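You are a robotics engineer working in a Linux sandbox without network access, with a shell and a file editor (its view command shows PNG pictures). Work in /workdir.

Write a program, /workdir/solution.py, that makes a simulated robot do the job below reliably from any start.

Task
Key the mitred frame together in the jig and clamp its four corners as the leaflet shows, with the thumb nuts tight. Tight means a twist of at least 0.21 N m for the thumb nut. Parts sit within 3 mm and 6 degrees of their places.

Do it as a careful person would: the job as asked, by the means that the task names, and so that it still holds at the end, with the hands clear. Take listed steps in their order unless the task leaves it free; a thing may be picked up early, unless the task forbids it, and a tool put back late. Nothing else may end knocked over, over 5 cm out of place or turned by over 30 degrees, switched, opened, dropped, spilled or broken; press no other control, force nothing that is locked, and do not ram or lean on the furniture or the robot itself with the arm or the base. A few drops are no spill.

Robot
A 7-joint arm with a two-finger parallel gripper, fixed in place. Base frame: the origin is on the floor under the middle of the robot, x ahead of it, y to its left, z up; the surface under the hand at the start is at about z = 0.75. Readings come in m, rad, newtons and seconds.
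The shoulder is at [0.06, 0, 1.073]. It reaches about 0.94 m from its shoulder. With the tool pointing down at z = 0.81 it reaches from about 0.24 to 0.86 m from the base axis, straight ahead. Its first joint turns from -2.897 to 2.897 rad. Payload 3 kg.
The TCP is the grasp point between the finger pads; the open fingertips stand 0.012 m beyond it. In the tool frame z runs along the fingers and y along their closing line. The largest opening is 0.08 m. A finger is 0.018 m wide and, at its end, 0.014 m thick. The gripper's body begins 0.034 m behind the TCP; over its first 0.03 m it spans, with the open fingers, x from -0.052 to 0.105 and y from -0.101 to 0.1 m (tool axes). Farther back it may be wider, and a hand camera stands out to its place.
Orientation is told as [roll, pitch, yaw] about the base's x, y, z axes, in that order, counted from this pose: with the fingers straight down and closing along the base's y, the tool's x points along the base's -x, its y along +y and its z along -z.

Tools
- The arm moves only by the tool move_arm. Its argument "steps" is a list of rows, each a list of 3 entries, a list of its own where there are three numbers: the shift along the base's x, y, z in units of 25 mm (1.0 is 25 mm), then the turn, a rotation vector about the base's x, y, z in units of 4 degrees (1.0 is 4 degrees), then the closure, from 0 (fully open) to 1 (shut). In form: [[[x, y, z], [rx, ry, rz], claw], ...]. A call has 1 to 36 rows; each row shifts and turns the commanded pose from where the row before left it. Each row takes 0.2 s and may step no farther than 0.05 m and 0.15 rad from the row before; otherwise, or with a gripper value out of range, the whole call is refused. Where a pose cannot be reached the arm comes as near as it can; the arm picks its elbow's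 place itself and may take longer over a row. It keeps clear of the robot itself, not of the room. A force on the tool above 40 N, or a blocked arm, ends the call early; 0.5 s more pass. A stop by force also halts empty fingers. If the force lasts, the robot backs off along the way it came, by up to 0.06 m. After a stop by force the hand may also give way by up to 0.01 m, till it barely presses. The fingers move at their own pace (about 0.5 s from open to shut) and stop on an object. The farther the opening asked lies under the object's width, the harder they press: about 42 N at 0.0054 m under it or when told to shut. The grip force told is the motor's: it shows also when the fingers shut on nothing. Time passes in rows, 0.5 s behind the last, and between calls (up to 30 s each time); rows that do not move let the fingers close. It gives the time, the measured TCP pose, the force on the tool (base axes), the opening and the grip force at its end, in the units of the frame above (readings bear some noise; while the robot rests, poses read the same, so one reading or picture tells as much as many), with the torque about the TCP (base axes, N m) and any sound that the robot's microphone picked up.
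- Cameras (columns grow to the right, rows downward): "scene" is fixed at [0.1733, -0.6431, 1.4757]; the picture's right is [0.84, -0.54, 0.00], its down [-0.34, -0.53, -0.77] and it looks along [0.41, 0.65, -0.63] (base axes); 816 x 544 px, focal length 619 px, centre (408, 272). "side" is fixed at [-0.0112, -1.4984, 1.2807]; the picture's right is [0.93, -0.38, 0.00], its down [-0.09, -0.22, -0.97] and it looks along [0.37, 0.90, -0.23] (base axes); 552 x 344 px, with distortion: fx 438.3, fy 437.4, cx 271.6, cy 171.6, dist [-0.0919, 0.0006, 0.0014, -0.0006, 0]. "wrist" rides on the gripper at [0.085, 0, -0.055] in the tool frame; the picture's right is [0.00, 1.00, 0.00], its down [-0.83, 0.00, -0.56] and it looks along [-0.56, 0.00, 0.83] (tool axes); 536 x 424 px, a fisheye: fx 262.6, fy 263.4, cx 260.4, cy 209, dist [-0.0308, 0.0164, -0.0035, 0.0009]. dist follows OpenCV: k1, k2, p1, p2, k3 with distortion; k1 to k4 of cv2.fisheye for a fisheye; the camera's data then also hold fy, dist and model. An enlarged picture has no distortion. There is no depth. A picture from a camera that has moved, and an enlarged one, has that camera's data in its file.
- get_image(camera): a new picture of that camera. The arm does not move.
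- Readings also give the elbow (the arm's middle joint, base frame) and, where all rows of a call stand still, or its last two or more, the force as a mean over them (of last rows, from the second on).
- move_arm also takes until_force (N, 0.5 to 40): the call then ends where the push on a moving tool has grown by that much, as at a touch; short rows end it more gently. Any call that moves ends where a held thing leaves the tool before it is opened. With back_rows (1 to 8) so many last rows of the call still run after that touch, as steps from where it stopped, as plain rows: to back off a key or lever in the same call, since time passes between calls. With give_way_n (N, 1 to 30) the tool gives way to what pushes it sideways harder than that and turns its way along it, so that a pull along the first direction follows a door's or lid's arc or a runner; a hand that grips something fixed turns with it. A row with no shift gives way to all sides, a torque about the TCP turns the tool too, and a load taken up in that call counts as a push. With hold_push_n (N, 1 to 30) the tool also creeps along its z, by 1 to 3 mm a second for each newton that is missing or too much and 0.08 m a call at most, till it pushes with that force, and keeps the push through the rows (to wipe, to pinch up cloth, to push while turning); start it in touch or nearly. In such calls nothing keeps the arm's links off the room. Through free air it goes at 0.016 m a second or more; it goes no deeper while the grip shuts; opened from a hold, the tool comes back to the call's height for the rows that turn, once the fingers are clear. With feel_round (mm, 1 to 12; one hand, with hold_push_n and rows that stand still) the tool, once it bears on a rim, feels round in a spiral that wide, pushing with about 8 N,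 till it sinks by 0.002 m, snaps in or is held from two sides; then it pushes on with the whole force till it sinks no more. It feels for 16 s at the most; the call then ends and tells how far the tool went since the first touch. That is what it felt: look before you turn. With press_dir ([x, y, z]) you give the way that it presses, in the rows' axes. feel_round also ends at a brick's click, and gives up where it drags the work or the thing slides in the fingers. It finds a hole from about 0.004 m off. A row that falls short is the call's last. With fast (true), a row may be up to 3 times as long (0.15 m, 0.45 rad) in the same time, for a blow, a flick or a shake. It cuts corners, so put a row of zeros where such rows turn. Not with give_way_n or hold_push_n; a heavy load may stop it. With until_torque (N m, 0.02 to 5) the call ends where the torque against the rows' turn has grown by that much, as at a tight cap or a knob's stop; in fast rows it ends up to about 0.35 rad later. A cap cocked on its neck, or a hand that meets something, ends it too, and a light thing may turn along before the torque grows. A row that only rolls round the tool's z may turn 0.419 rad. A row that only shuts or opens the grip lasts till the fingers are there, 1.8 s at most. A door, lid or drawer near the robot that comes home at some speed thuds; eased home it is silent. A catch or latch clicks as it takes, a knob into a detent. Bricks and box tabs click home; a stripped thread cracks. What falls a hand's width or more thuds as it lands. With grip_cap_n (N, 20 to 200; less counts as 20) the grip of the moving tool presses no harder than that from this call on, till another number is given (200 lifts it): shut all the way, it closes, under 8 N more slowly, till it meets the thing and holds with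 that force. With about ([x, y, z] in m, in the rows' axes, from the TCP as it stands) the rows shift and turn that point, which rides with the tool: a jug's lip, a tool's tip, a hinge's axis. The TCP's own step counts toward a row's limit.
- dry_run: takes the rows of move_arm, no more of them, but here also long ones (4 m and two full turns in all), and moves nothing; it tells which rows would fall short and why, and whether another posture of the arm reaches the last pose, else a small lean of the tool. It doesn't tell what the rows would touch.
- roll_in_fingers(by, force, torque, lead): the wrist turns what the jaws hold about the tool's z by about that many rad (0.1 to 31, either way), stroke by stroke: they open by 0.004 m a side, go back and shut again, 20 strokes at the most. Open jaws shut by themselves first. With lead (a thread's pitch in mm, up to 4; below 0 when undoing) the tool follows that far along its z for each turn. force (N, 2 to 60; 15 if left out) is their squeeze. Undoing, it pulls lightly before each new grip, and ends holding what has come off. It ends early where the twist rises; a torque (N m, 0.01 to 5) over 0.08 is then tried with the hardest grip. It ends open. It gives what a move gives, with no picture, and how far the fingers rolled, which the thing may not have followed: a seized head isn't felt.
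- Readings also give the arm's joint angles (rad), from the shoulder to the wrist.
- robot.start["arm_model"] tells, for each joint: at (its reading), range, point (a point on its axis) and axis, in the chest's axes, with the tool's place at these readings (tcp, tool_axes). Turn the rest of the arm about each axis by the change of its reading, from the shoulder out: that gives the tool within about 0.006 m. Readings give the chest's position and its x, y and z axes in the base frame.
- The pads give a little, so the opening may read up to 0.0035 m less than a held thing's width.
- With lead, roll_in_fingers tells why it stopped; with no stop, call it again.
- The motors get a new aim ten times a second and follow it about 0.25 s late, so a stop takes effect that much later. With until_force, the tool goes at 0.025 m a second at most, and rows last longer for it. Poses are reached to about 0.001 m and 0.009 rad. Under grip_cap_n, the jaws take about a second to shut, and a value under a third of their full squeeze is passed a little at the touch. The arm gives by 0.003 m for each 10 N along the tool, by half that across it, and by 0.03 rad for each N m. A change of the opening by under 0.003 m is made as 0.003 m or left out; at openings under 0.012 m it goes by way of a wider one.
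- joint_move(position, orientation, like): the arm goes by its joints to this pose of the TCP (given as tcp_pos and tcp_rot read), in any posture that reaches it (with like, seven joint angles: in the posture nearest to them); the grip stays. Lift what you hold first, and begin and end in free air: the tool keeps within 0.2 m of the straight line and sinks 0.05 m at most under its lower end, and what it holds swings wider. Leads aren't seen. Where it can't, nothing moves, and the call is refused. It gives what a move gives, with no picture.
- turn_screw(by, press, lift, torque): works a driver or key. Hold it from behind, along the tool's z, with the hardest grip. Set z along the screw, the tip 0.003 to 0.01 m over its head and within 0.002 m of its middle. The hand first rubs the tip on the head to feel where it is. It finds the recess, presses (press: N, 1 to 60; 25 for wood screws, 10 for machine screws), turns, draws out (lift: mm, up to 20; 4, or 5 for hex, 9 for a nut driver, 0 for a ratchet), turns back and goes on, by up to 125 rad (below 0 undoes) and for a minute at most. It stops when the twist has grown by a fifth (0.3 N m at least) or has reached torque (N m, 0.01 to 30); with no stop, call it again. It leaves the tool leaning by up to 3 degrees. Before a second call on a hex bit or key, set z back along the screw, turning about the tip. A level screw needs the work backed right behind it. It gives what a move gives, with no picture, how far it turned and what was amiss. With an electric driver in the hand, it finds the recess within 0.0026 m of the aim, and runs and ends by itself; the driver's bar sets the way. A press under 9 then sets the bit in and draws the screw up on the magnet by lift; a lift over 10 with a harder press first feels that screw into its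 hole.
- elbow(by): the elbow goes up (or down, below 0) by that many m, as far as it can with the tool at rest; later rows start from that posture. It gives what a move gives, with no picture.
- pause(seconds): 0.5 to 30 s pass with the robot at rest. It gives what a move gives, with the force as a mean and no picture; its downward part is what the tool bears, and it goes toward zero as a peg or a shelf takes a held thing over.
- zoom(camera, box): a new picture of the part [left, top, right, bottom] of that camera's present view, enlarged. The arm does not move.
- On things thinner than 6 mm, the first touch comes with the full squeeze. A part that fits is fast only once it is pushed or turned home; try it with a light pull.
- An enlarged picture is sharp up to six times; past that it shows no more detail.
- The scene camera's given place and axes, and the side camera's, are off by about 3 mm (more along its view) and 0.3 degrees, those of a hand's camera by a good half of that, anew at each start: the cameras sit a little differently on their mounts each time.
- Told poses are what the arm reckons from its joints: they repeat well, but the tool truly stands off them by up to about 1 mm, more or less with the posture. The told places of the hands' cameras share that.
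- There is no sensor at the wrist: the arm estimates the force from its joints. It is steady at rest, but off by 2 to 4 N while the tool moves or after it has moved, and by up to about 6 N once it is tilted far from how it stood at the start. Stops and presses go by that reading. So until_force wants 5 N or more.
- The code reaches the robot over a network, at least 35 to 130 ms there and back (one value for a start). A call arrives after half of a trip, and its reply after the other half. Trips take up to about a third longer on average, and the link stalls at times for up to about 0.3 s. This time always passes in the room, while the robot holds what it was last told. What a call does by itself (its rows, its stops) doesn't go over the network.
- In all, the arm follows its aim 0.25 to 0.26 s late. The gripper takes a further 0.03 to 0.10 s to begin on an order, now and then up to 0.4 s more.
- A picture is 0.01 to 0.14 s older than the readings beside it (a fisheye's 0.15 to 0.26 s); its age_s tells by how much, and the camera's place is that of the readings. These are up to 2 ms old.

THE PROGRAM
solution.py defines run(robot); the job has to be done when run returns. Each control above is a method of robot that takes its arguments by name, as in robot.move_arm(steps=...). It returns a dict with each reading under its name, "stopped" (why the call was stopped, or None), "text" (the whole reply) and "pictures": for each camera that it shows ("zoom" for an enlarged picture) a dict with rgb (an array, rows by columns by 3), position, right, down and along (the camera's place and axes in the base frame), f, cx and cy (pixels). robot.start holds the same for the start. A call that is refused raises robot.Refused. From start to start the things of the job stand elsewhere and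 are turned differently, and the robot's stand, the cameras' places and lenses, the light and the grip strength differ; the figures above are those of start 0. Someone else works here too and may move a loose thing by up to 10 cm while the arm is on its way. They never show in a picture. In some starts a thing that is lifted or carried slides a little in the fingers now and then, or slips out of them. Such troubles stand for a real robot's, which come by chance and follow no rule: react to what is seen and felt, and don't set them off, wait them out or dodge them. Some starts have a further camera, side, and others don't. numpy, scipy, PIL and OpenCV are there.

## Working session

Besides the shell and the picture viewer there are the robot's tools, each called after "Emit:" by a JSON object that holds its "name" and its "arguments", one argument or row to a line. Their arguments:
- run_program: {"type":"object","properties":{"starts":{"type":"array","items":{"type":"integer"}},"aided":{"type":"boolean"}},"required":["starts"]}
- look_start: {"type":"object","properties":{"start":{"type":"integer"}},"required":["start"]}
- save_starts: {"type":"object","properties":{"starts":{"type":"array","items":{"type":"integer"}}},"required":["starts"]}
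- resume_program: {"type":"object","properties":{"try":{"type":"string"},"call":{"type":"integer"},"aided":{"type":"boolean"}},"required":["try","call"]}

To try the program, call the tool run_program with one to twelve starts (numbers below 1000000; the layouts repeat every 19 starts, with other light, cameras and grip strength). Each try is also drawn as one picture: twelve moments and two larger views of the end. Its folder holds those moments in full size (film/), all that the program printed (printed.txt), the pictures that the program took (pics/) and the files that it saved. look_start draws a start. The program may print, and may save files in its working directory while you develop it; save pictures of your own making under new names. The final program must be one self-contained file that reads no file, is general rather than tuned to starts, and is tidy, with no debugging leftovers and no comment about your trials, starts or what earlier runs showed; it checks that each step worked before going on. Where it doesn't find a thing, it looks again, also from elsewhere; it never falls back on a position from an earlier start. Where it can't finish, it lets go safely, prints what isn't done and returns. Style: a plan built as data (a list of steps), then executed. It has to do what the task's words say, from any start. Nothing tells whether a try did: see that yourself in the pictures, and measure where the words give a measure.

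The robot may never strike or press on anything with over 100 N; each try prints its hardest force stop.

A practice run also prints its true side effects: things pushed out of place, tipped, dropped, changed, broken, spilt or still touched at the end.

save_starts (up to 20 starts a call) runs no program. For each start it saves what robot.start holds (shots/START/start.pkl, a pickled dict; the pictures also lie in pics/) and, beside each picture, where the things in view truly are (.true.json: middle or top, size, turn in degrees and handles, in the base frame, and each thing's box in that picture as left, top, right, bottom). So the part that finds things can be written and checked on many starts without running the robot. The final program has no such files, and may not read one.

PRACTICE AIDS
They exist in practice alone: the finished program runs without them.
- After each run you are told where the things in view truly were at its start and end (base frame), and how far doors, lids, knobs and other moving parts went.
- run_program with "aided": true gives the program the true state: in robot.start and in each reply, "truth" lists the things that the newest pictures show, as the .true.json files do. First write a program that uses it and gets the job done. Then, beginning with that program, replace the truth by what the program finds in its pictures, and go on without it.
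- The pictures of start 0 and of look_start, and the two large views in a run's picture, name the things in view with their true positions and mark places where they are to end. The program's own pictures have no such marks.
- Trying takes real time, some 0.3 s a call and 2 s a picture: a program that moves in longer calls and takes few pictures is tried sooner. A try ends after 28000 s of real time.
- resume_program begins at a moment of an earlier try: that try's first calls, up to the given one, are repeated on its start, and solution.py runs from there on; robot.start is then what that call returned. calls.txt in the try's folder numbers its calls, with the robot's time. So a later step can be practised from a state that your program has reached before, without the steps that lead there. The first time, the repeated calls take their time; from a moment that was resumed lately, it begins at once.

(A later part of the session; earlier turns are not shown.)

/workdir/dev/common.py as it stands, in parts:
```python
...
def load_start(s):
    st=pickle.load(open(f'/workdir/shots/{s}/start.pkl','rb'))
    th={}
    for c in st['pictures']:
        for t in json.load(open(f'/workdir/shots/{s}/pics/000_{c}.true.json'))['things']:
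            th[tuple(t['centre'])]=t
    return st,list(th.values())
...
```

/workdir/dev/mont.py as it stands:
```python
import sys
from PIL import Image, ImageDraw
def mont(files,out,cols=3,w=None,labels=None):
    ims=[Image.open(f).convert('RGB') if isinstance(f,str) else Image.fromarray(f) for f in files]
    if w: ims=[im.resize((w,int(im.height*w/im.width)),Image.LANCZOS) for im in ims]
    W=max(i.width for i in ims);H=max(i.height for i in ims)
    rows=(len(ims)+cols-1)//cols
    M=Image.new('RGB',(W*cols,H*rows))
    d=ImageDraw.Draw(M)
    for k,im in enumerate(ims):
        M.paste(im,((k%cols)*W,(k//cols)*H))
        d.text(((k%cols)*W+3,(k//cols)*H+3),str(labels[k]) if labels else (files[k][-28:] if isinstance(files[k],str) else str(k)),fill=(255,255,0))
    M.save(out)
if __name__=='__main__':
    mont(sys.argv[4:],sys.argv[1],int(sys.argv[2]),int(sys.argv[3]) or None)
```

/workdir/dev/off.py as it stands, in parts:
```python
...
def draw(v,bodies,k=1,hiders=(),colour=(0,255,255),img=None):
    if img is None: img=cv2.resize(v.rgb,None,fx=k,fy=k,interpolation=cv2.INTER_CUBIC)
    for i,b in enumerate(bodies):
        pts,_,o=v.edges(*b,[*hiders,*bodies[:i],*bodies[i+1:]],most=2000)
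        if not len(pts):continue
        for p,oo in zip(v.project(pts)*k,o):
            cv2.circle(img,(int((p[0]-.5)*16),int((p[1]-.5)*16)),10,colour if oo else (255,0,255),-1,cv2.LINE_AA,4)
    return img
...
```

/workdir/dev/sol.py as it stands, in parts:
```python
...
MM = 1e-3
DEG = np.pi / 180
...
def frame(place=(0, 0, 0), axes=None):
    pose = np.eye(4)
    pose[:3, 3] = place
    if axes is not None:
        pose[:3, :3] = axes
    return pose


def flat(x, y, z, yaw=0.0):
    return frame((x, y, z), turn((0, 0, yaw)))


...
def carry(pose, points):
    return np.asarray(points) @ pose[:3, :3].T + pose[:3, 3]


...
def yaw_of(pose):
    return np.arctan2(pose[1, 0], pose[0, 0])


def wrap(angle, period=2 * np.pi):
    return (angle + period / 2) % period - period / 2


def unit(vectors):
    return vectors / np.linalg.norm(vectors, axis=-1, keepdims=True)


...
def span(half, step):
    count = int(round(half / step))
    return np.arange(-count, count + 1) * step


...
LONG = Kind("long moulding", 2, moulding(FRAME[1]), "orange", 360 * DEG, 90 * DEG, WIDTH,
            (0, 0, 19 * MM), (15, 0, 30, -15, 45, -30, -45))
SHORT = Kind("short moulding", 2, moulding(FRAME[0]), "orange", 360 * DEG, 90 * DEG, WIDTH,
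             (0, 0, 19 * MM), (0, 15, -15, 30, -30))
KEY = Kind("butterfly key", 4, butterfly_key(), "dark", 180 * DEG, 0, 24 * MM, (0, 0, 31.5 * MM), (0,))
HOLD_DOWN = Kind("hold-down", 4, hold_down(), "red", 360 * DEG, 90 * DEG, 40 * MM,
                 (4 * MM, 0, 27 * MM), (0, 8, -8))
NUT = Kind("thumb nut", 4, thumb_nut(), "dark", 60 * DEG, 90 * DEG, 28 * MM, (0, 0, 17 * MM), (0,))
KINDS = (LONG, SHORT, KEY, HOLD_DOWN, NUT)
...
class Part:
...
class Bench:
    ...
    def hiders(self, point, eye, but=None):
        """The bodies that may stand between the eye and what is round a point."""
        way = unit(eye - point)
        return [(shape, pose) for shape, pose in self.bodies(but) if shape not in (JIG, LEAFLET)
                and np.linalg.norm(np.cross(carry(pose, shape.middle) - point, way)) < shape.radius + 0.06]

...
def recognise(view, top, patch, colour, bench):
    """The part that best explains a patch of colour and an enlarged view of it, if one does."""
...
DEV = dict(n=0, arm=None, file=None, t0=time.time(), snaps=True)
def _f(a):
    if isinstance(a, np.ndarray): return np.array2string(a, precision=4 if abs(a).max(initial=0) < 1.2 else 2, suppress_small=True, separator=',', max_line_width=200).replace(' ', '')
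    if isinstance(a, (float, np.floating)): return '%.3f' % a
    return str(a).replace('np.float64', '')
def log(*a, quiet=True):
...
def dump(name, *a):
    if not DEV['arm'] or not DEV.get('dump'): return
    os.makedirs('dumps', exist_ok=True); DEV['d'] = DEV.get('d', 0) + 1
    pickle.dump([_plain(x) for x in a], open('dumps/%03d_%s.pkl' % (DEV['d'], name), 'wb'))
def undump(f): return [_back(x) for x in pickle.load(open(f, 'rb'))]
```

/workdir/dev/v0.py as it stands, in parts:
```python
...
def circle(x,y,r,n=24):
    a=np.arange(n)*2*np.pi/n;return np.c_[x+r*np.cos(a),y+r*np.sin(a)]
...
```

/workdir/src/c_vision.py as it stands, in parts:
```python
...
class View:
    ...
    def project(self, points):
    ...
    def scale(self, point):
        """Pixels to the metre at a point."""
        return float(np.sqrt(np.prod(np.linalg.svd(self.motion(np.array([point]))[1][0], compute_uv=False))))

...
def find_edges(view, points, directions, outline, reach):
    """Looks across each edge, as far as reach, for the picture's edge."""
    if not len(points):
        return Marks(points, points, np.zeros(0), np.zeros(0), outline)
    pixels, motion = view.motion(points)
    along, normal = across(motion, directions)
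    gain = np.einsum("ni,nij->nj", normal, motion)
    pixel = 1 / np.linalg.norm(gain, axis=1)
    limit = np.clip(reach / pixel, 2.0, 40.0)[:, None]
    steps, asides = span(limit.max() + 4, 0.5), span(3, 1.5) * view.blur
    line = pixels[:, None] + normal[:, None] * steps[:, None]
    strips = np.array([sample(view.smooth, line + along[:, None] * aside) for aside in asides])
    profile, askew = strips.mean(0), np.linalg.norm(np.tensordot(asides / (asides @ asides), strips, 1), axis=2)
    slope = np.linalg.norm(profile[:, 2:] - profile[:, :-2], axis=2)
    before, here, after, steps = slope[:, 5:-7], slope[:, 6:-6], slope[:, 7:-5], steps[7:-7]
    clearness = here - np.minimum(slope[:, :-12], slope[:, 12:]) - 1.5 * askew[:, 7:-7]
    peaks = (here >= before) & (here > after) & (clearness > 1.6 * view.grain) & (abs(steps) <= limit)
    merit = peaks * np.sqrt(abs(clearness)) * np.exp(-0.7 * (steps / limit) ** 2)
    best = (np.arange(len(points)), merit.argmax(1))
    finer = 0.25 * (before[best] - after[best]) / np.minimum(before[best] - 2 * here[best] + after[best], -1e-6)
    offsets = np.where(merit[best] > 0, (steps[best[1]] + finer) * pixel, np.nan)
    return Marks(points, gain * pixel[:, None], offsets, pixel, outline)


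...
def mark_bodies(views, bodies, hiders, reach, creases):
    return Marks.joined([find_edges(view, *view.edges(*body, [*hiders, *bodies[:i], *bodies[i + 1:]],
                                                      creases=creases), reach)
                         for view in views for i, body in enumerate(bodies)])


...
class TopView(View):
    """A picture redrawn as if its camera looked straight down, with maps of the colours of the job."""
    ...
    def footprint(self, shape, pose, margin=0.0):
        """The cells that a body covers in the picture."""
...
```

Emit:
{"name": "run_program", "arguments": {
  "starts": [2,5,14,17,18]
}}

```text
start 2: the program ran to its end; ended at 50 s after 62 calls; force stops 0; side effects: none; picture: runs/009_start2/film.png
truly, at the start (base frame, m): long mitred moulding middle [0.7, 0.322, 0.759], turned 174.0 degrees; short mitred moulding middle [0.679, 0.472, 0.759], turned 1.0 degrees; long mitred moulding middle [0.646, 0.39, 0.759], turned 0.0 degrees; short mitred moulding middle [0.489, 0.547, 0.759], turned 43.0 degrees; butterfly key middle [0.839, 0.175, 0.764], turned 146.0 degrees; corner hold-down middle [0.616, -0.434, 0.765], turned -113.0 degrees; butterfly key middle [0.616, -0.333, 0.764], turned 65.0 degrees; corner hold-down middle [0.457, 0.054, 0.765], turned -118.0 degrees; butterfly key middle [0.847, -0.014, 0.764], turned 33.0 degrees; corner hold-down middle [0.47, -0.172, 0.765], turned 142.0 degrees; butterfly key middle [0.504, -0.293, 0.764], turned 2.0 degrees; corner hold-down middle [0.9, -0.197, 0.765], turned -91.0 degrees; thumb nut middle [0.763, -0.168, 0.759], turned -151.0 degrees; thumb nut middle [0.716, -0.248, 0.759], turned 83.0 degrees; thumb nut middle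 [0.888, -0.279, 0.759], turned -75.0 degrees; thumb nut middle [0.391, -0.255, 0.759], turned 24.0 degrees
truly, at the end (base frame, m): long mitred moulding middle [0.7, 0.322, 0.759], turned 174.0 degrees; short mitred moulding middle [0.679, 0.472, 0.759], turned 1.0 degrees; long mitred moulding middle [0.646, 0.39, 0.759], turned 0.0 degrees; short mitred moulding middle [0.489, 0.547, 0.759], turned 43.0 degrees; butterfly key middle [0.839, 0.175, 0.764], turned 146.0 degrees; corner hold-down middle [0.616, -0.434, 0.765], turned -113.0 degrees; butterfly key middle [0.616, -0.333, 0.764], turned 65.0 degrees; corner hold-down middle [0.457, 0.054, 0.765], turned -118.0 degrees; butterfly key middle [0.847, -0.014, 0.764], turned 33.0 degrees; corner hold-down middle [0.47, -0.172, 0.765], turned 142.0 degrees; butterfly key middle [0.504, -0.293, 0.764], turned 2.0 degrees; corner hold-down middle [0.9, -0.197, 0.765], turned -91.0 degrees; thumb nut middle [0.763, -0.168, 0.759], turned -151.0 degrees; thumb nut middle [0.716, -0.248, 0.759], turned 83.0 degrees; thumb nut middle [0.888, -0.279, 0.759], turned -75.0 degrees; thumb nut middle [0.391, -0.255, 0.759], turned 24.0 degrees
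[4, 0, 2, 4, 4] True

start 5: the program ran to its end; ended at 49 s after 52 calls; force stops 0; side effects: none; picture: runs/009_start5/film.png
truly, at the start (base frame, m): long mitred moulding middle [0.582, 0.221, 0.759], turned -2.0 degrees; short mitred moulding middle [0.698, 0.398, 0.759], turned -6.0 degrees; long mitred moulding middle [0.636, 0.285, 0.759], turned 2.0 degrees; short mitred moulding middle [0.699, 0.535, 0.759], turned 148.0 degrees; butterfly key middle [0.74, -0.223, 0.764], turned -146.0 degrees; corner hold-down middle [0.454, -0.339, 0.765], turned -164.0 degrees; butterfly key middle [0.697, -0.407, 0.764], turned 122.0 degrees; corner hold-down middle [0.48, -0.241, 0.765], turned -2.0 degrees; butterfly key middle [0.587, -0.233, 0.764], turned 132.0 degrees; corner hold-down middle [0.679, -0.353, 0.765], turned -1.0 degrees; butterfly key middle [0.524, -0.293, 0.764], turned 9.0 degrees; corner hold-down middle [0.865, -0.285, 0.765], turned -68.0 degrees; thumb nut middle [0.637, -0.241, 0.759], turned -63.0 degrees; thumb nut middle [0.465, -0.021, 0.759], turned 132.0 degrees; thumb nut middle [0.751, -0.398, 0.759], turned -137.0 degrees; thumb nut middle [0.629, -0.408, 0.759], turned 175.0 degrees
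truly, at the end (base frame, m): long mitred moulding middle [0.582, 0.221, 0.759], turned -2.0 degrees; short mitred moulding middle [0.698, 0.398, 0.759], turned -6.0 degrees; long mitred moulding middle [0.636, 0.285, 0.759], turned 2.0 degrees; short mitred moulding middle [0.699, 0.535, 0.759], turned 148.0 degrees; butterfly key middle [0.74, -0.223, 0.764], turned -146.0 degrees; corner hold-down middle [0.454, -0.339, 0.765], turned -164.0 degrees; butterfly key middle [0.697, -0.407, 0.764], turned 122.0 degrees; corner hold-down middle [0.48, -0.241, 0.765], turned -2.0 degrees; butterfly key middle [0.587, -0.233, 0.764], turned 132.0 degrees; corner hold-down middle [0.679, -0.353, 0.765], turned -1.0 degrees; butterfly key middle [0.524, -0.293, 0.764], turned 9.0 degrees; corner hold-down middle [0.865, -0.285, 0.765], turned -68.0 degrees; thumb nut middle [0.637, -0.241, 0.759], turned -63.0 degrees; thumb nut middle [0.465, -0.021, 0.759], turned 132.0 degrees; thumb nut middle [0.751, -0.398, 0.759], turned -137.0 degrees; thumb nut middle [0.629, -0.408, 0.759], turned 175.0 degrees
[3, 1, 4, 4, 4] True

start 14: the program ran to its end; ended at 51 s after 59 calls; force stops 0; side effects: none; picture: runs/009_start14/film.png
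truly, at the start (base frame, m): long mitred moulding middle [0.648, 0.22, 0.759], turned -176.0 degrees; short mitred moulding middle [0.628, 0.382, 0.759], turned -3.0 degrees; long mitred moulding middle [0.685, 0.297, 0.759], turned -6.0 degrees; short mitred moulding middle [0.567, 0.52, 0.759], turned -66.0 degrees; butterfly key middle [0.626, -0.217, 0.764], turned -122.0 degrees; corner hold-down middle [0.521, -0.256, 0.765], turned 172.0 degrees; butterfly key middle [0.703, -0.204, 0.764], turned 156.0 degrees; corner hold-down middle [0.791, -0.322, 0.765], turned 122.0 degrees; butterfly key middle [0.533, -0.36, 0.764], turned 151.0 degrees; corner hold-down middle [0.53, -0.423, 0.765], turned -23.0 degrees; butterfly key middle [0.732, -0.358, 0.764], turned 98.0 degrees; corner hold-down middle [0.856, -0.398, 0.765], turned 7.0 degrees; thumb nut middle [0.458, -0.087, 0.759], turned 92.0 degrees; thumb nut middle [0.326, -0.129, 0.759], turned -30.0 degrees; thumb nut middle [0.76, -0.233, 0.759], turned 106.0 degrees; thumb nut middle [0.603, -0.529, 0.759], turned -100.0 degrees
truly, at the end (base frame, m): long mitred moulding middle [0.648, 0.22, 0.759], turned -176.0 degrees; short mitred moulding middle [0.628, 0.382, 0.759], turned -3.0 degrees; long mitred moulding middle [0.685, 0.297, 0.759], turned -6.0 degrees; short mitred moulding middle [0.567, 0.52, 0.759], turned -66.0 degrees; butterfly key middle [0.626, -0.217, 0.764], turned -122.0 degrees; corner hold-down middle [0.521, -0.256, 0.765], turned 172.0 degrees; butterfly key middle [0.703, -0.204, 0.764], turned 156.0 degrees; corner hold-down middle [0.791, -0.322, 0.765], turned 122.0 degrees; butterfly key middle [0.533, -0.36, 0.764], turned 151.0 degrees; corner hold-down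 middle [0.53, -0.423, 0.765], turned -23.0 degrees; butterfly key middle [0.732, -0.358, 0.764], turned 98.0 degrees; corner hold-down middle [0.856, -0.398, 0.765], turned 7.0 degrees; thumb nut middle [0.458, -0.087, 0.759], turned 92.0 degrees; thumb nut middle [0.326, -0.129, 0.759], turned -30.0 degrees; thumb nut middle [0.76, -0.233, 0.759], turned 106.0 degrees; thumb nut middle [0.603, -0.529, 0.759], turned -100.0 degrees
[3, 1, 4, 4, 4] True

start 17: the program ran to its end; ended at 49 s after 56 calls; force stops 0; side effects: none; picture: runs/009_start17/film.png
truly, at the start (base frame, m): long mitred moulding middle [0.602, 0.373, 0.759], turned 177.0 degrees; short mitred moulding middle [0.763, 0.531, 0.759], turned 16.0 degrees; long mitred moulding middle [0.662, 0.437, 0.759], turned 0.0 degrees; short mitred moulding middle [0.515, 0.535, 0.759], turned -29.0 degrees; butterfly key middle [0.731, -0.22, 0.764], turned -44.0 degrees; corner hold-down middle [0.472, -0.1, 0.765], turned -5.0 degrees; butterfly key middle [0.946, -0.12, 0.764], turned 90.0 degrees; corner hold-down middle [0.531, -0.288, 0.765], turned 82.0 degrees; butterfly key middle [0.61, -0.079, 0.764], turned -49.0 degrees; corner hold-down middle [0.722, -0.124, 0.765], turned -112.0 degrees; butterfly key middle [0.836, -0.135, 0.764], turned -170.0 degrees; corner hold-down middle [0.634, -0.18, 0.765], turned 79.0 degrees; thumb nut middle [0.352, -0.161, 0.759], turned -113.0 degrees; thumb nut middle [0.468, 0.08, 0.759], turned 92.0 degrees; thumb nut middle [0.444, -0.276, 0.759], turned 88.0 degrees; thumb nut middle [0.765, -0.052, 0.759], turned -6.0 degrees
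truly, at the end (base frame, m): long mitred moulding middle [0.602, 0.373, 0.759], turned 177.0 degrees; short mitred moulding middle [0.763, 0.531, 0.759], turned 16.0 degrees; long mitred moulding middle [0.662, 0.437, 0.759], turned 0.0 degrees; short mitred moulding middle [0.515, 0.535, 0.759], turned -29.0 degrees; butterfly key middle [0.731, -0.22, 0.764], turned -44.0 degrees; corner hold-down middle [0.472, -0.1, 0.765], turned -5.0 degrees; butterfly key middle [0.946, -0.12, 0.764], turned 90.0 degrees; corner hold-down middle [0.531, -0.288, 0.765], turned 82.0 degrees; butterfly key middle [0.61, -0.079, 0.764], turned -49.0 degrees; corner hold-down middle [0.722, -0.124, 0.765], turned -112.0 degrees; butterfly key middle [0.836, -0.135, 0.764], turned -170.0 degrees; corner hold-down middle [0.634, -0.18, 0.765], turned 79.0 degrees; thumb nut middle [0.352, -0.161, 0.759], turned -113.0 degrees; thumb nut middle [0.468, 0.08, 0.759], turned 92.0 degrees; thumb nut middle [0.444, -0.276, 0.759], turned 88.0 degrees; thumb nut middle [0.765, -0.052, 0.759], turned -6.0 degrees
[4, 0, 4, 4, 4] True

start 18: the program ran to its end; ended at 54 s after 64 calls; force stops 0; side effects: none; picture: runs/009_start18/film.png
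truly, at the start (base frame, m): long mitred moulding middle [0.706, 0.37, 0.759], turned 174.0 degrees; short mitred moulding middle [0.683, 0.523, 0.759], turned -4.0 degrees; long mitred moulding middle [0.676, 0.444, 0.759], turned 3.0 degrees; short mitred moulding middle [0.583, 0.673, 0.759], turned -70.0 degrees; butterfly key middle [0.443, -0.089, 0.764], turned 21.0 degrees; corner hold-down middle [0.424, 0.074, 0.765], turned 3.0 degrees; butterfly key middle [0.842, 0.044, 0.764], turned -60.0 degrees; corner hold-down middle [0.74, -0.265, 0.765], turned 74.0 degrees; butterfly key middle [0.667, -0.043, 0.764], turned 161.0 degrees; corner hold-down middle [0.93, -0.182, 0.765], turned 148.0 degrees; butterfly key middle [0.527, -0.06, 0.764], turned -145.0 degrees; corner hold-down middle [0.715, -0.141, 0.765], turned 113.0 degrees; thumb nut middle [0.647, -0.181, 0.759], turned -74.0 degrees; thumb nut middle [0.831, -0.062, 0.759], turned -8.0 degrees; thumb nut middle [0.796, -0.19, 0.759], turned 91.0 degrees; thumb nut middle [0.467, -0.159, 0.759], turned -92.0 degrees
truly, at the end (base frame, m): long mitred moulding middle [0.706, 0.37, 0.759], turned 174.0 degrees; short mitred moulding middle [0.683, 0.523, 0.759], turned -4.0 degrees; long mitred moulding middle [0.676, 0.444, 0.759], turned 3.0 degrees; short mitred moulding middle [0.583, 0.673, 0.759], turned -70.0 degrees; butterfly key middle [0.443, -0.089, 0.764], turned 21.0 degrees; corner hold-down middle [0.424, 0.074, 0.765], turned 3.0 degrees; butterfly key middle [0.842, 0.044, 0.764], turned -60.0 degrees; corner hold-down middle [0.74, -0.265, 0.765], turned 74.0 degrees; butterfly key middle [0.667, -0.043, 0.764], turned 161.0 degrees; corner hold-down middle [0.93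, -0.182, 0.765], turned 148.0 degrees; butterfly key middle [0.527, -0.06, 0.764], turned -145.0 degrees; corner hold-down middle [0.715, -0.141, 0.765], turned 113.0 degrees; thumb nut middle [0.647, -0.181, 0.759], turned -74.0 degrees; thumb nut middle [0.831, -0.062, 0.759], turned -8.0 degrees; thumb nut middle [0.796, -0.19, 0.759], turned 91.0 degrees; thumb nut middle [0.467, -0.159, 0.759], turned -92.0 degrees
[4, 0, 4, 4, 4] True
```

```bash
cd /workdir; cat >> dev/off.py <<'E'
NAMES={'long mitred moulding':LONG,'short mitred moulding':SHORT,'butterfly key':KEY,'corner hold-down':HOLD_DOWN,'thumb nut':NUT}
def truth(s):
    out=[]
    for t in load_start(s%19)[1]:
        k=NAMES.get(t['name'])
        if k: out.append(Part(k,flat(*t['centre'][:2],0.75,t['yaw']*DEG)@frame(-k.shape.middle*[1,1,0])))
    return out
def match(kind,pose,tr):
    c=carry(pose,kind.shape.middle)
    return any(p.kind is kind and np.linalg.norm((p.middle-c)[:2])<0.007 and abs(wrap(yaw_of(p.pose)-yaw_of(pose),kind.period))<8*DEG for p in tr)
E
cat > dev/bench_id.py <<'E'
from off import *
import re
res={};ims=[];lab=[];t0=time.time()
for d in sorted(glob.glob('/workdir/runs/'+sys.argv[1])):
    s=int(d.split('start')[1]);tr=truth(s)
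    for f in sorted(glob.glob(d+'/dumps/*_id.pkl')):
        src,tc,patch,colour,view,bench=undump(f)
        if len(sys.argv)>2 and colour not in sys.argv[2]:continue
        top=TopView(src,tc);DEV['cands']=[]
        best=recognise(view,top,patch,colour,bench)
        there=[p for p in tr if p.kind.colour==colour and (top.footprint(*p.body)&patch).sum()>0.4*top.footprint(*p.body).sum()]
        for k,pose,sup,fill in DEV['cands']:
            res.setdefault((k.name,match(k,pose,tr)),[]).append((sup,fill))
        if (best and not match(best.kind,best.pose,tr)) or (there and not best):
            print(f[14:],best and best.kind.name,[p.kind.name for p in there],[(k.name[:5],round(s,2),round(fl,2)) for k,_,s,fl in DEV['cands']])
            c=max(DEV['cands'],key=lambda c:c[2]);ims.append(draw(view,[best.body if best else (c[0].shape,c[1])]));lab.append(f[14:])
for k,v in sorted(res.items()):
    v=np.array(v);o=np.argsort(v[:,0]);o=o[:6] if k[1] else o[::-1][:6]
    print(k,len(v),' '.join('%.2f/%.2f'%tuple(x) for x in v[o]))
print(time.time()-t0)
if ims:mont(ims[:12],'/workdir/viz/a.png',4,450,lab)
E
dev/py dev/bench_id.py '009*' | sed 's/np.float64//g'
```

```text
009_start14/dumps/006_id.pkl None ['butterfly key'] [('butte', (0.52), (0.75)), ('thumb', (0.27), (0.83))]
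009_start14/dumps/027_id.pkl None ['short moulding'] [('long ', (0.41), (0.69)), ('short', (0.55), (0.94))]
009_start14/dumps/028_id.pkl long moulding ['short moulding'] [('long ', (0.83), (0.67)), ('short', (0.93), (0.91))]
009_start17/dumps/025_id.pkl long moulding ['short moulding'] [('long ', (0.86), (0.69)), ('short', (0.85), (0.92))]
009_start17/dumps/029_id.pkl long moulding ['short moulding'] [('long ', (0.86), (0.67)), ('short', (0.94), (0.93))]
009_start18/dumps/008_id.pkl None ['thumb nut'] [('butte', (0.26), (0.57)), ('thumb', (0.32), (0.67))]
009_start18/dumps/028_id.pkl None ['short moulding'] [('long ', (0.38), (0.68)), ('short', (0.52), (0.92))]
009_start18/dumps/029_id.pkl long moulding ['short moulding'] [('long ', (0.83), (0.68)), ('short', (0.82), (0.92))]
009_start18/dumps/034_id.pkl long moulding ['short moulding'] [('long ', (0.79), (0.67)), ('short', (0.79), (0.94))]
009_start2/dumps/006_id.pkl None ['butterfly key'] [('butte', (0.51), (0.79)), ('thumb', (0.22), (0.75))]
009_start2/dumps/007_id.pkl None ['butterfly key'] [('butte', (0.46), (0.66)), ('thumb', (0.25), (0.62))]
009_start2/dumps/019_id.pkl None ['butterfly key'] [('butte', (0.37), (0.63)), ('thumb', (0.17), (0.55))]
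009_start2/dumps/023_id.pkl None ['butterfly key'] [('butte', (0.51), (0.74)), ('thumb', (0.22), (0.73))]
009_start2/dumps/033_id.pkl long moulding ['short moulding'] [('long ', (0.83), (0.69)), ('short', (0.81), (0.93))]
009_start2/dumps/034_id.pkl long moulding ['short moulding'] [('long ', (0.86), (0.67)), ('short', (0.8), (0.92))]
009_start5/dumps/010_id.pkl None ['butterfly key'] [('butte', (0.32), (0.74)), ('thumb', (0.23), (0.56))]
009_start5/dumps/017_id.pkl None ['butterfly key'] [('butte', (0.5), (0.74)), ('thumb', (0.26), (0.53))]
009_start5/dumps/027_id.pkl long moulding ['short moulding'] [('long ', (0.58), (0.66)), ('short', (0.59), (0.91))]
('butterfly key', False) 119 0.45/0.85 0.43/0.45 0.43/0.87 0.42/0.62 0.41/0.86 0.41/0.68
('butterfly key', True) 25 0.40/0.54 0.46/0.66 0.48/0.72 0.50/0.74 0.51/0.79 0.51/0.74
('hold-down', True) 20 0.69/0.95 0.78/0.88 0.79/0.90 0.81/0.91 0.83/0.90 0.87/0.90
('long moulding', False) 12 0.86/0.67 0.86/0.67 0.86/0.69 0.83/0.67 0.83/0.69 0.83/0.68
('long moulding', True) 10 0.81/0.93 0.81/0.94 0.83/0.90 0.84/0.92 0.84/0.93 0.85/0.95
('short moulding', False) 10 0.78/0.95 0.77/0.97 0.76/0.95 0.75/0.91 0.75/0.96 0.74/0.91
('short moulding', True) 12 0.52/0.92 0.55/0.94 0.59/0.91 0.78/0.92 0.79/0.94 0.80/0.92
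('thumb nut', False) 124 0.37/0.61 0.36/0.69 0.33/0.79 0.32/0.67 0.31/0.65 0.29/0.58
('thumb nut', True) 20 0.78/0.79 0.82/0.61 0.84/0.90 0.84/0.86 0.86/0.86 0.86/0.52
53.62572383880615
```

View /workdir/viz/a.png

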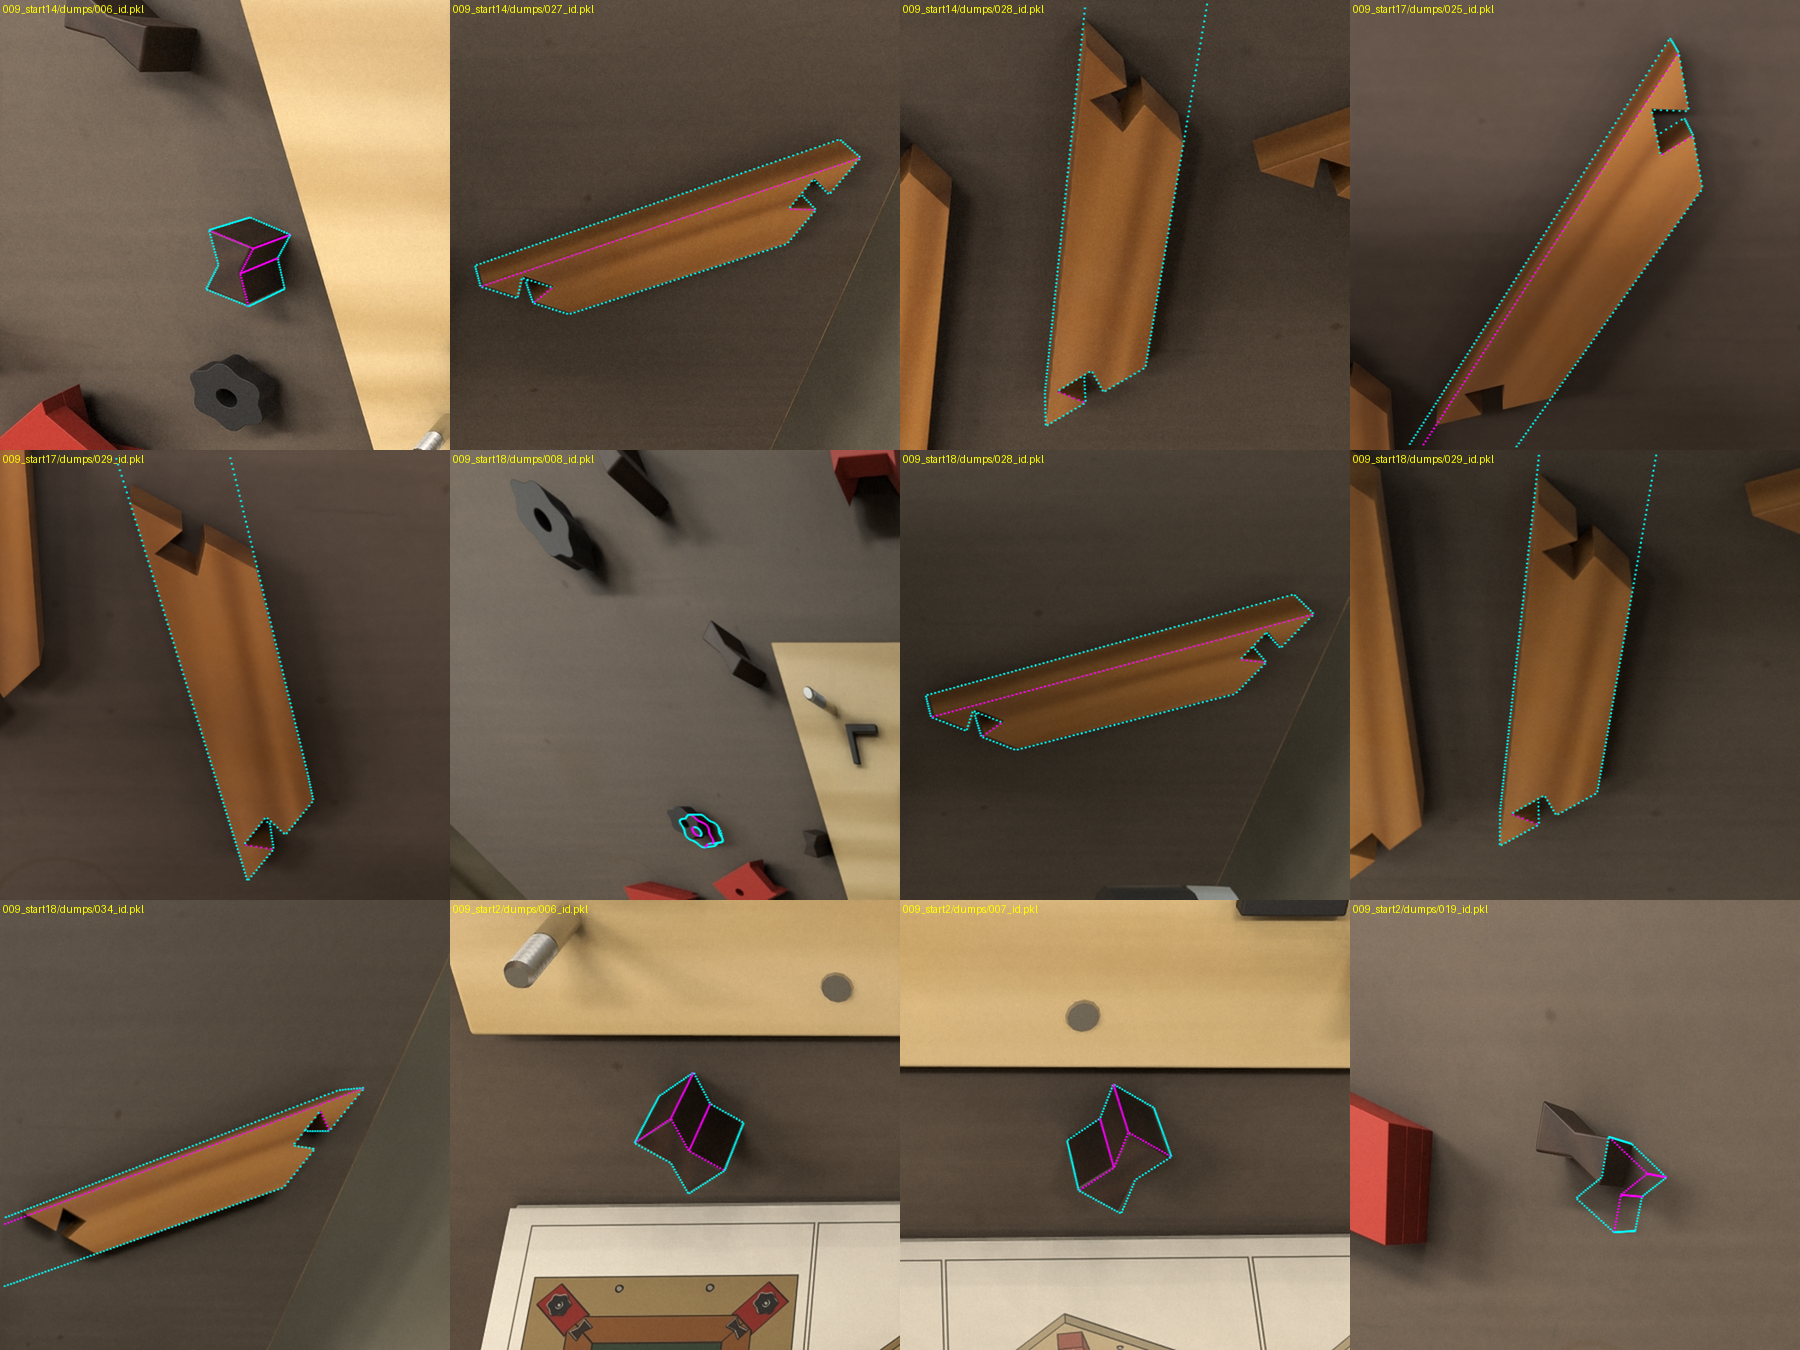

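```bash
cd /workdir; cat > /tmp/t8.py <<'E'
from off import *
import pickle,sol
cases=[]
for d in sorted(glob.glob('/workdir/runs/009*')):
    s=int(d.split('start')[1]);tr=truth(s)
    for f in sorted(glob.glob(d+'/dumps/*_id.pkl')):
        src,tc,patch,colour,view,bench=undump(f)
        if colour!='dark':continue
        top=TopView(src,tc);DEV['cands']=[]
        recognise(view,top,patch,colour,bench)
        there=[p for p in tr if p.kind.colour==colour and (top.footprint(*p.body)&patch).sum()>0.25*top.footprint(*p.body).sum()]
        depth=cv2.distanceTransform(patch.astype(np.uint8),cv2.DIST_L2,5).max()*2
        mid=top.ground[patch].mean(0);ang=np.arccos(unit(mid-src.eye)@src.pose[:3,2])
        cases.append((f,bool(there),depth,patch.sum(),ang,[(KINDS.index(k),p,match(k,p,tr),fl) for k,p,_,fl in DEV['cands']]))
pickle.dump(cases,open('/tmp/cases.pkl','wb'))
for t in(True,False):
    c=[x for x in cases if x[1]==t]
    print(t,'depth',np.sort([x[2] for x in c]).round().astype(int));print('area',np.percentile([x[3] for x in c],[0,10,25,50,75,90,100]))
print([(round(x[4],2),any(k[2] for k in x[5])) for x in cases if x[1] and (x[4]>0.8 or not any(k[2] for k in x[5]))])
E
dev/py /tmp/t8.py | sed 's/np.float64//g'
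cat > /tmp/t9.py <<'E'
from off import *
import pickle,sol,inspect
cases=pickle.load(open('/tmp/cases.pkl','rb'))
L=[]
for f,_,_,_,_,cs in cases:
    src,tc,patch,colour,view,bench=undump(f)
    for k,p,ok,fl in cs:
        if KINDS[k] is KEY:L.append((view,p,ok,bench.hiders(p[:3,3],view.eye)))
base=inspect.getsource(sol.find_edges)
for asd in('span(3, 1.5)','span(6, 1.5)'):
  for thr in(1.0,1.6):
   for ask in (1.5,2.5):
    exec(base.replace('span(3, 1.5)',asd).replace('1.6 * view.grain',f'{thr} * view.grain').replace('1.5 * askew',f'{ask} * askew'),sol.__dict__)
    for cre in(False,True):
        r={True:[],False:[]}
        for v,p,ok,h in L:
            m=sol.mark_bodies([v],[(KEY.shape,p)],h,0.8*MM,cre)
            close=abs(m.offsets)<np.maximum(0.35*MM,0.9*m.pixel);r[ok].append(close.sum()/max(len(close),25))
        print(asd,thr,ask,cre,np.sort(r[True])[:6].round(2),np.sort(r[False])[::-1][:6].round(2))
E
dev/py /tmp/t9.py
```

```text
True depth [ 7  7  8  8  8  8  8  8  9  9  9 10 10 11 11 11 11 12 13 13 13 13 13 14 14 14 14 14 14 14 14 15 15 15 16 16 16 16 16 16 16 16 17 17 17 17]
area [ 85.   133.5  173.75 228.5  263.75 311.   373.  ]
False depth [ 4  4  4  4  4  4  4  4  4  4  4  4  4  4  4  4  4  4  4  4  4  4  4  4  4  4  4  6  6  6  6  6  6  6  6  6  6  6  6  6  6  6  6  6  6  6  6  6  6  6  6  6  6
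  6  6  6  6  6  7  7  7  7  8  8  8  8  8  8  8  8  8 10 10 10 10 10 10 10 10 11 11 12 12 12 12 12 12 13 13 13 13 14 14 14 14 14 14 15]
area [  31.    36.    45.   129.5  417.   982.9 1455. ]
[((0.84), True), ((0.81), True), ((0.81), False), ((0.8), True), ((0.86), True), ((0.85), True), ((0.9), False), ((0.85), True), ((0.69), False), ((0.81), True), ((0.91), True), ((0.45), False)]
span(3, 1.5) 1.0 1.5 False [0.42 0.49 0.5  0.5  0.51 0.52] [0.5  0.49 0.48 0.46 0.45 0.44]
span(3, 1.5) 1.0 1.5 True [0.34 0.41 0.41 0.46 0.49 0.5 ] [0.41 0.38 0.36 0.35 0.34 0.33]
span(3, 1.5) 1.0 2.5 False [0.39 0.45 0.45 0.48 0.49 0.5 ] [0.43 0.43 0.4  0.4  0.39 0.38]
span(3, 1.5) 1.0 2.5 True [0.31 0.4  0.4  0.42 0.47 0.47] [0.36 0.33 0.33 0.31 0.28 0.28]
span(3, 1.5) 1.6 1.5 False [0.4  0.46 0.48 0.5  0.51 0.51] [0.45 0.43 0.43 0.42 0.41 0.41]
span(3, 1.5) 1.6 1.5 True [0.32 0.41 0.41 0.43 0.49 0.49] [0.35 0.33 0.33 0.31 0.3  0.3 ]
span(3, 1.5) 1.6 2.5 False [0.38 0.43 0.45 0.47 0.49 0.49] [0.39 0.39 0.38 0.38 0.37 0.36]
span(3, 1.5) 1.6 2.5 True [0.3  0.4  0.4  0.4  0.46 0.46] [0.32 0.31 0.31 0.28 0.26 0.25]
span(6, 1.5) 1.0 1.5 False [0.46 0.51 0.51 0.51 0.51 0.52] [0.53 0.49 0.46 0.46 0.44 0.42]
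span(6, 1.5) 1.0 1.5 True [0.38 0.41 0.44 0.48 0.49 0.5 ] [0.44 0.37 0.37 0.36 0.34 0.33]
span(6, 1.5) 1.0 2.5 False [0.42 0.46 0.48 0.49 0.49 0.5 ] [0.49 0.46 0.42 0.41 0.39 0.38]
span(6, 1.5) 1.0 2.5 True [0.35 0.4  0.41 0.44 0.47 0.47] [0.41 0.34 0.34 0.31 0.3  0.3 ]
span(6, 1.5) 1.6 1.5 False [0.45 0.49 0.51 0.51 0.51 0.51] [0.46 0.45 0.44 0.42 0.41 0.4 ]
span(6, 1.5) 1.6 1.5 True [0.37 0.41 0.42 0.45 0.48 0.5 ] [0.37 0.34 0.33 0.3  0.3  0.29]
span(6, 1.5) 1.6 2.5 False [0.41 0.45 0.48 0.48 0.49 0.49] [0.4  0.4  0.4  0.38 0.38 0.38]
span(6, 1.5) 1.6 2.5 True [0.33 0.39 0.4  0.41 0.46 0.47] [0.33 0.3  0.3  0.29 0.29 0.27]
```

```bash
cd /workdir; cat > /tmp/t10.py <<'E'
from off import *
import pickle,sol,inspect
cases=pickle.load(open('/tmp/cases.pkl','rb'))
ims=[]
for f,_,_,_,_,cs in cases:
    src,tc,patch,colour,v,bench=undump(f)
    for k,p,ok,fl in cs:
        if KINDS[k] is KEY and ok:
            m=mark_bodies([v],[(KEY.shape,p)],bench.hiders(p[:3,3],v.eye),0.8*MM,False)
            close=abs(m.offsets)<np.maximum(0.35*MM,0.9*m.pixel)
            if close.mean()>0.56:continue
            print(f[-25:],v.grain,np.isnan(m.offsets).mean(),close.mean(),v.scale(p[:3,3]))
            c=v.project(carry(p,KEY.shape.middle));h=int(v.scale(p[:3,3])*0.022);k=480/(2*h)
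            im=cv2.resize((255*np.clip(v.rgb/130.,0,1)**0.8).astype(np.uint8),None,fx=k,fy=k,interpolation=cv2.INTER_CUBIC)
            for q,o,cl in zip(v.project(m.points)*k,m.offsets,close):
                cv2.circle(im,(int(q[0]),int(q[1])),1,(0,255,0) if cl else (255,0,0) if np.isnan(o) else (255,255,0),-1)
            im=np.pad(im,((240,240),(240,240),(0,0)));c=(c*k).astype(int)
            ims.append(im[c[1]:c[1]+480,c[0]:c[0]+480])
mont(ims[:8],'/workdir/viz/a.png',4)
E
dev/py /tmp/t10.py
```

```text
_start14/dumps/006_id.pkl 0.7610732913017273 0.27941176470588236 0.5220588235294118 3137.692379947527
_start17/dumps/004_id.pkl 0.31556543707847595 0.0661764705882353 0.5514705882352942 2660.5115558633543
_start18/dumps/023_id.pkl 0.4687080383300781 0.5595238095238095 0.39880952380952384 3502.4649184486516
_start18/dumps/024_id.pkl 0.46394845843315125 0.09411764705882353 0.4823529411764706 3606.9129632461495
9_start2/dumps/006_id.pkl 0.5714928507804871 0.08823529411764706 0.5073529411764706 3595.625930317987
9_start2/dumps/007_id.pkl 0.5449458360671997 0.13970588235294118 0.4632352941176471 3801.670248468761
9_start2/dumps/023_id.pkl 0.5457144379615784 0.1323529411764706 0.5073529411764706 3329.5651105234388
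9_start5/dumps/017_id.pkl 0.87309730052948 0.06321839080459771 0.5 3939.5296629326585
```

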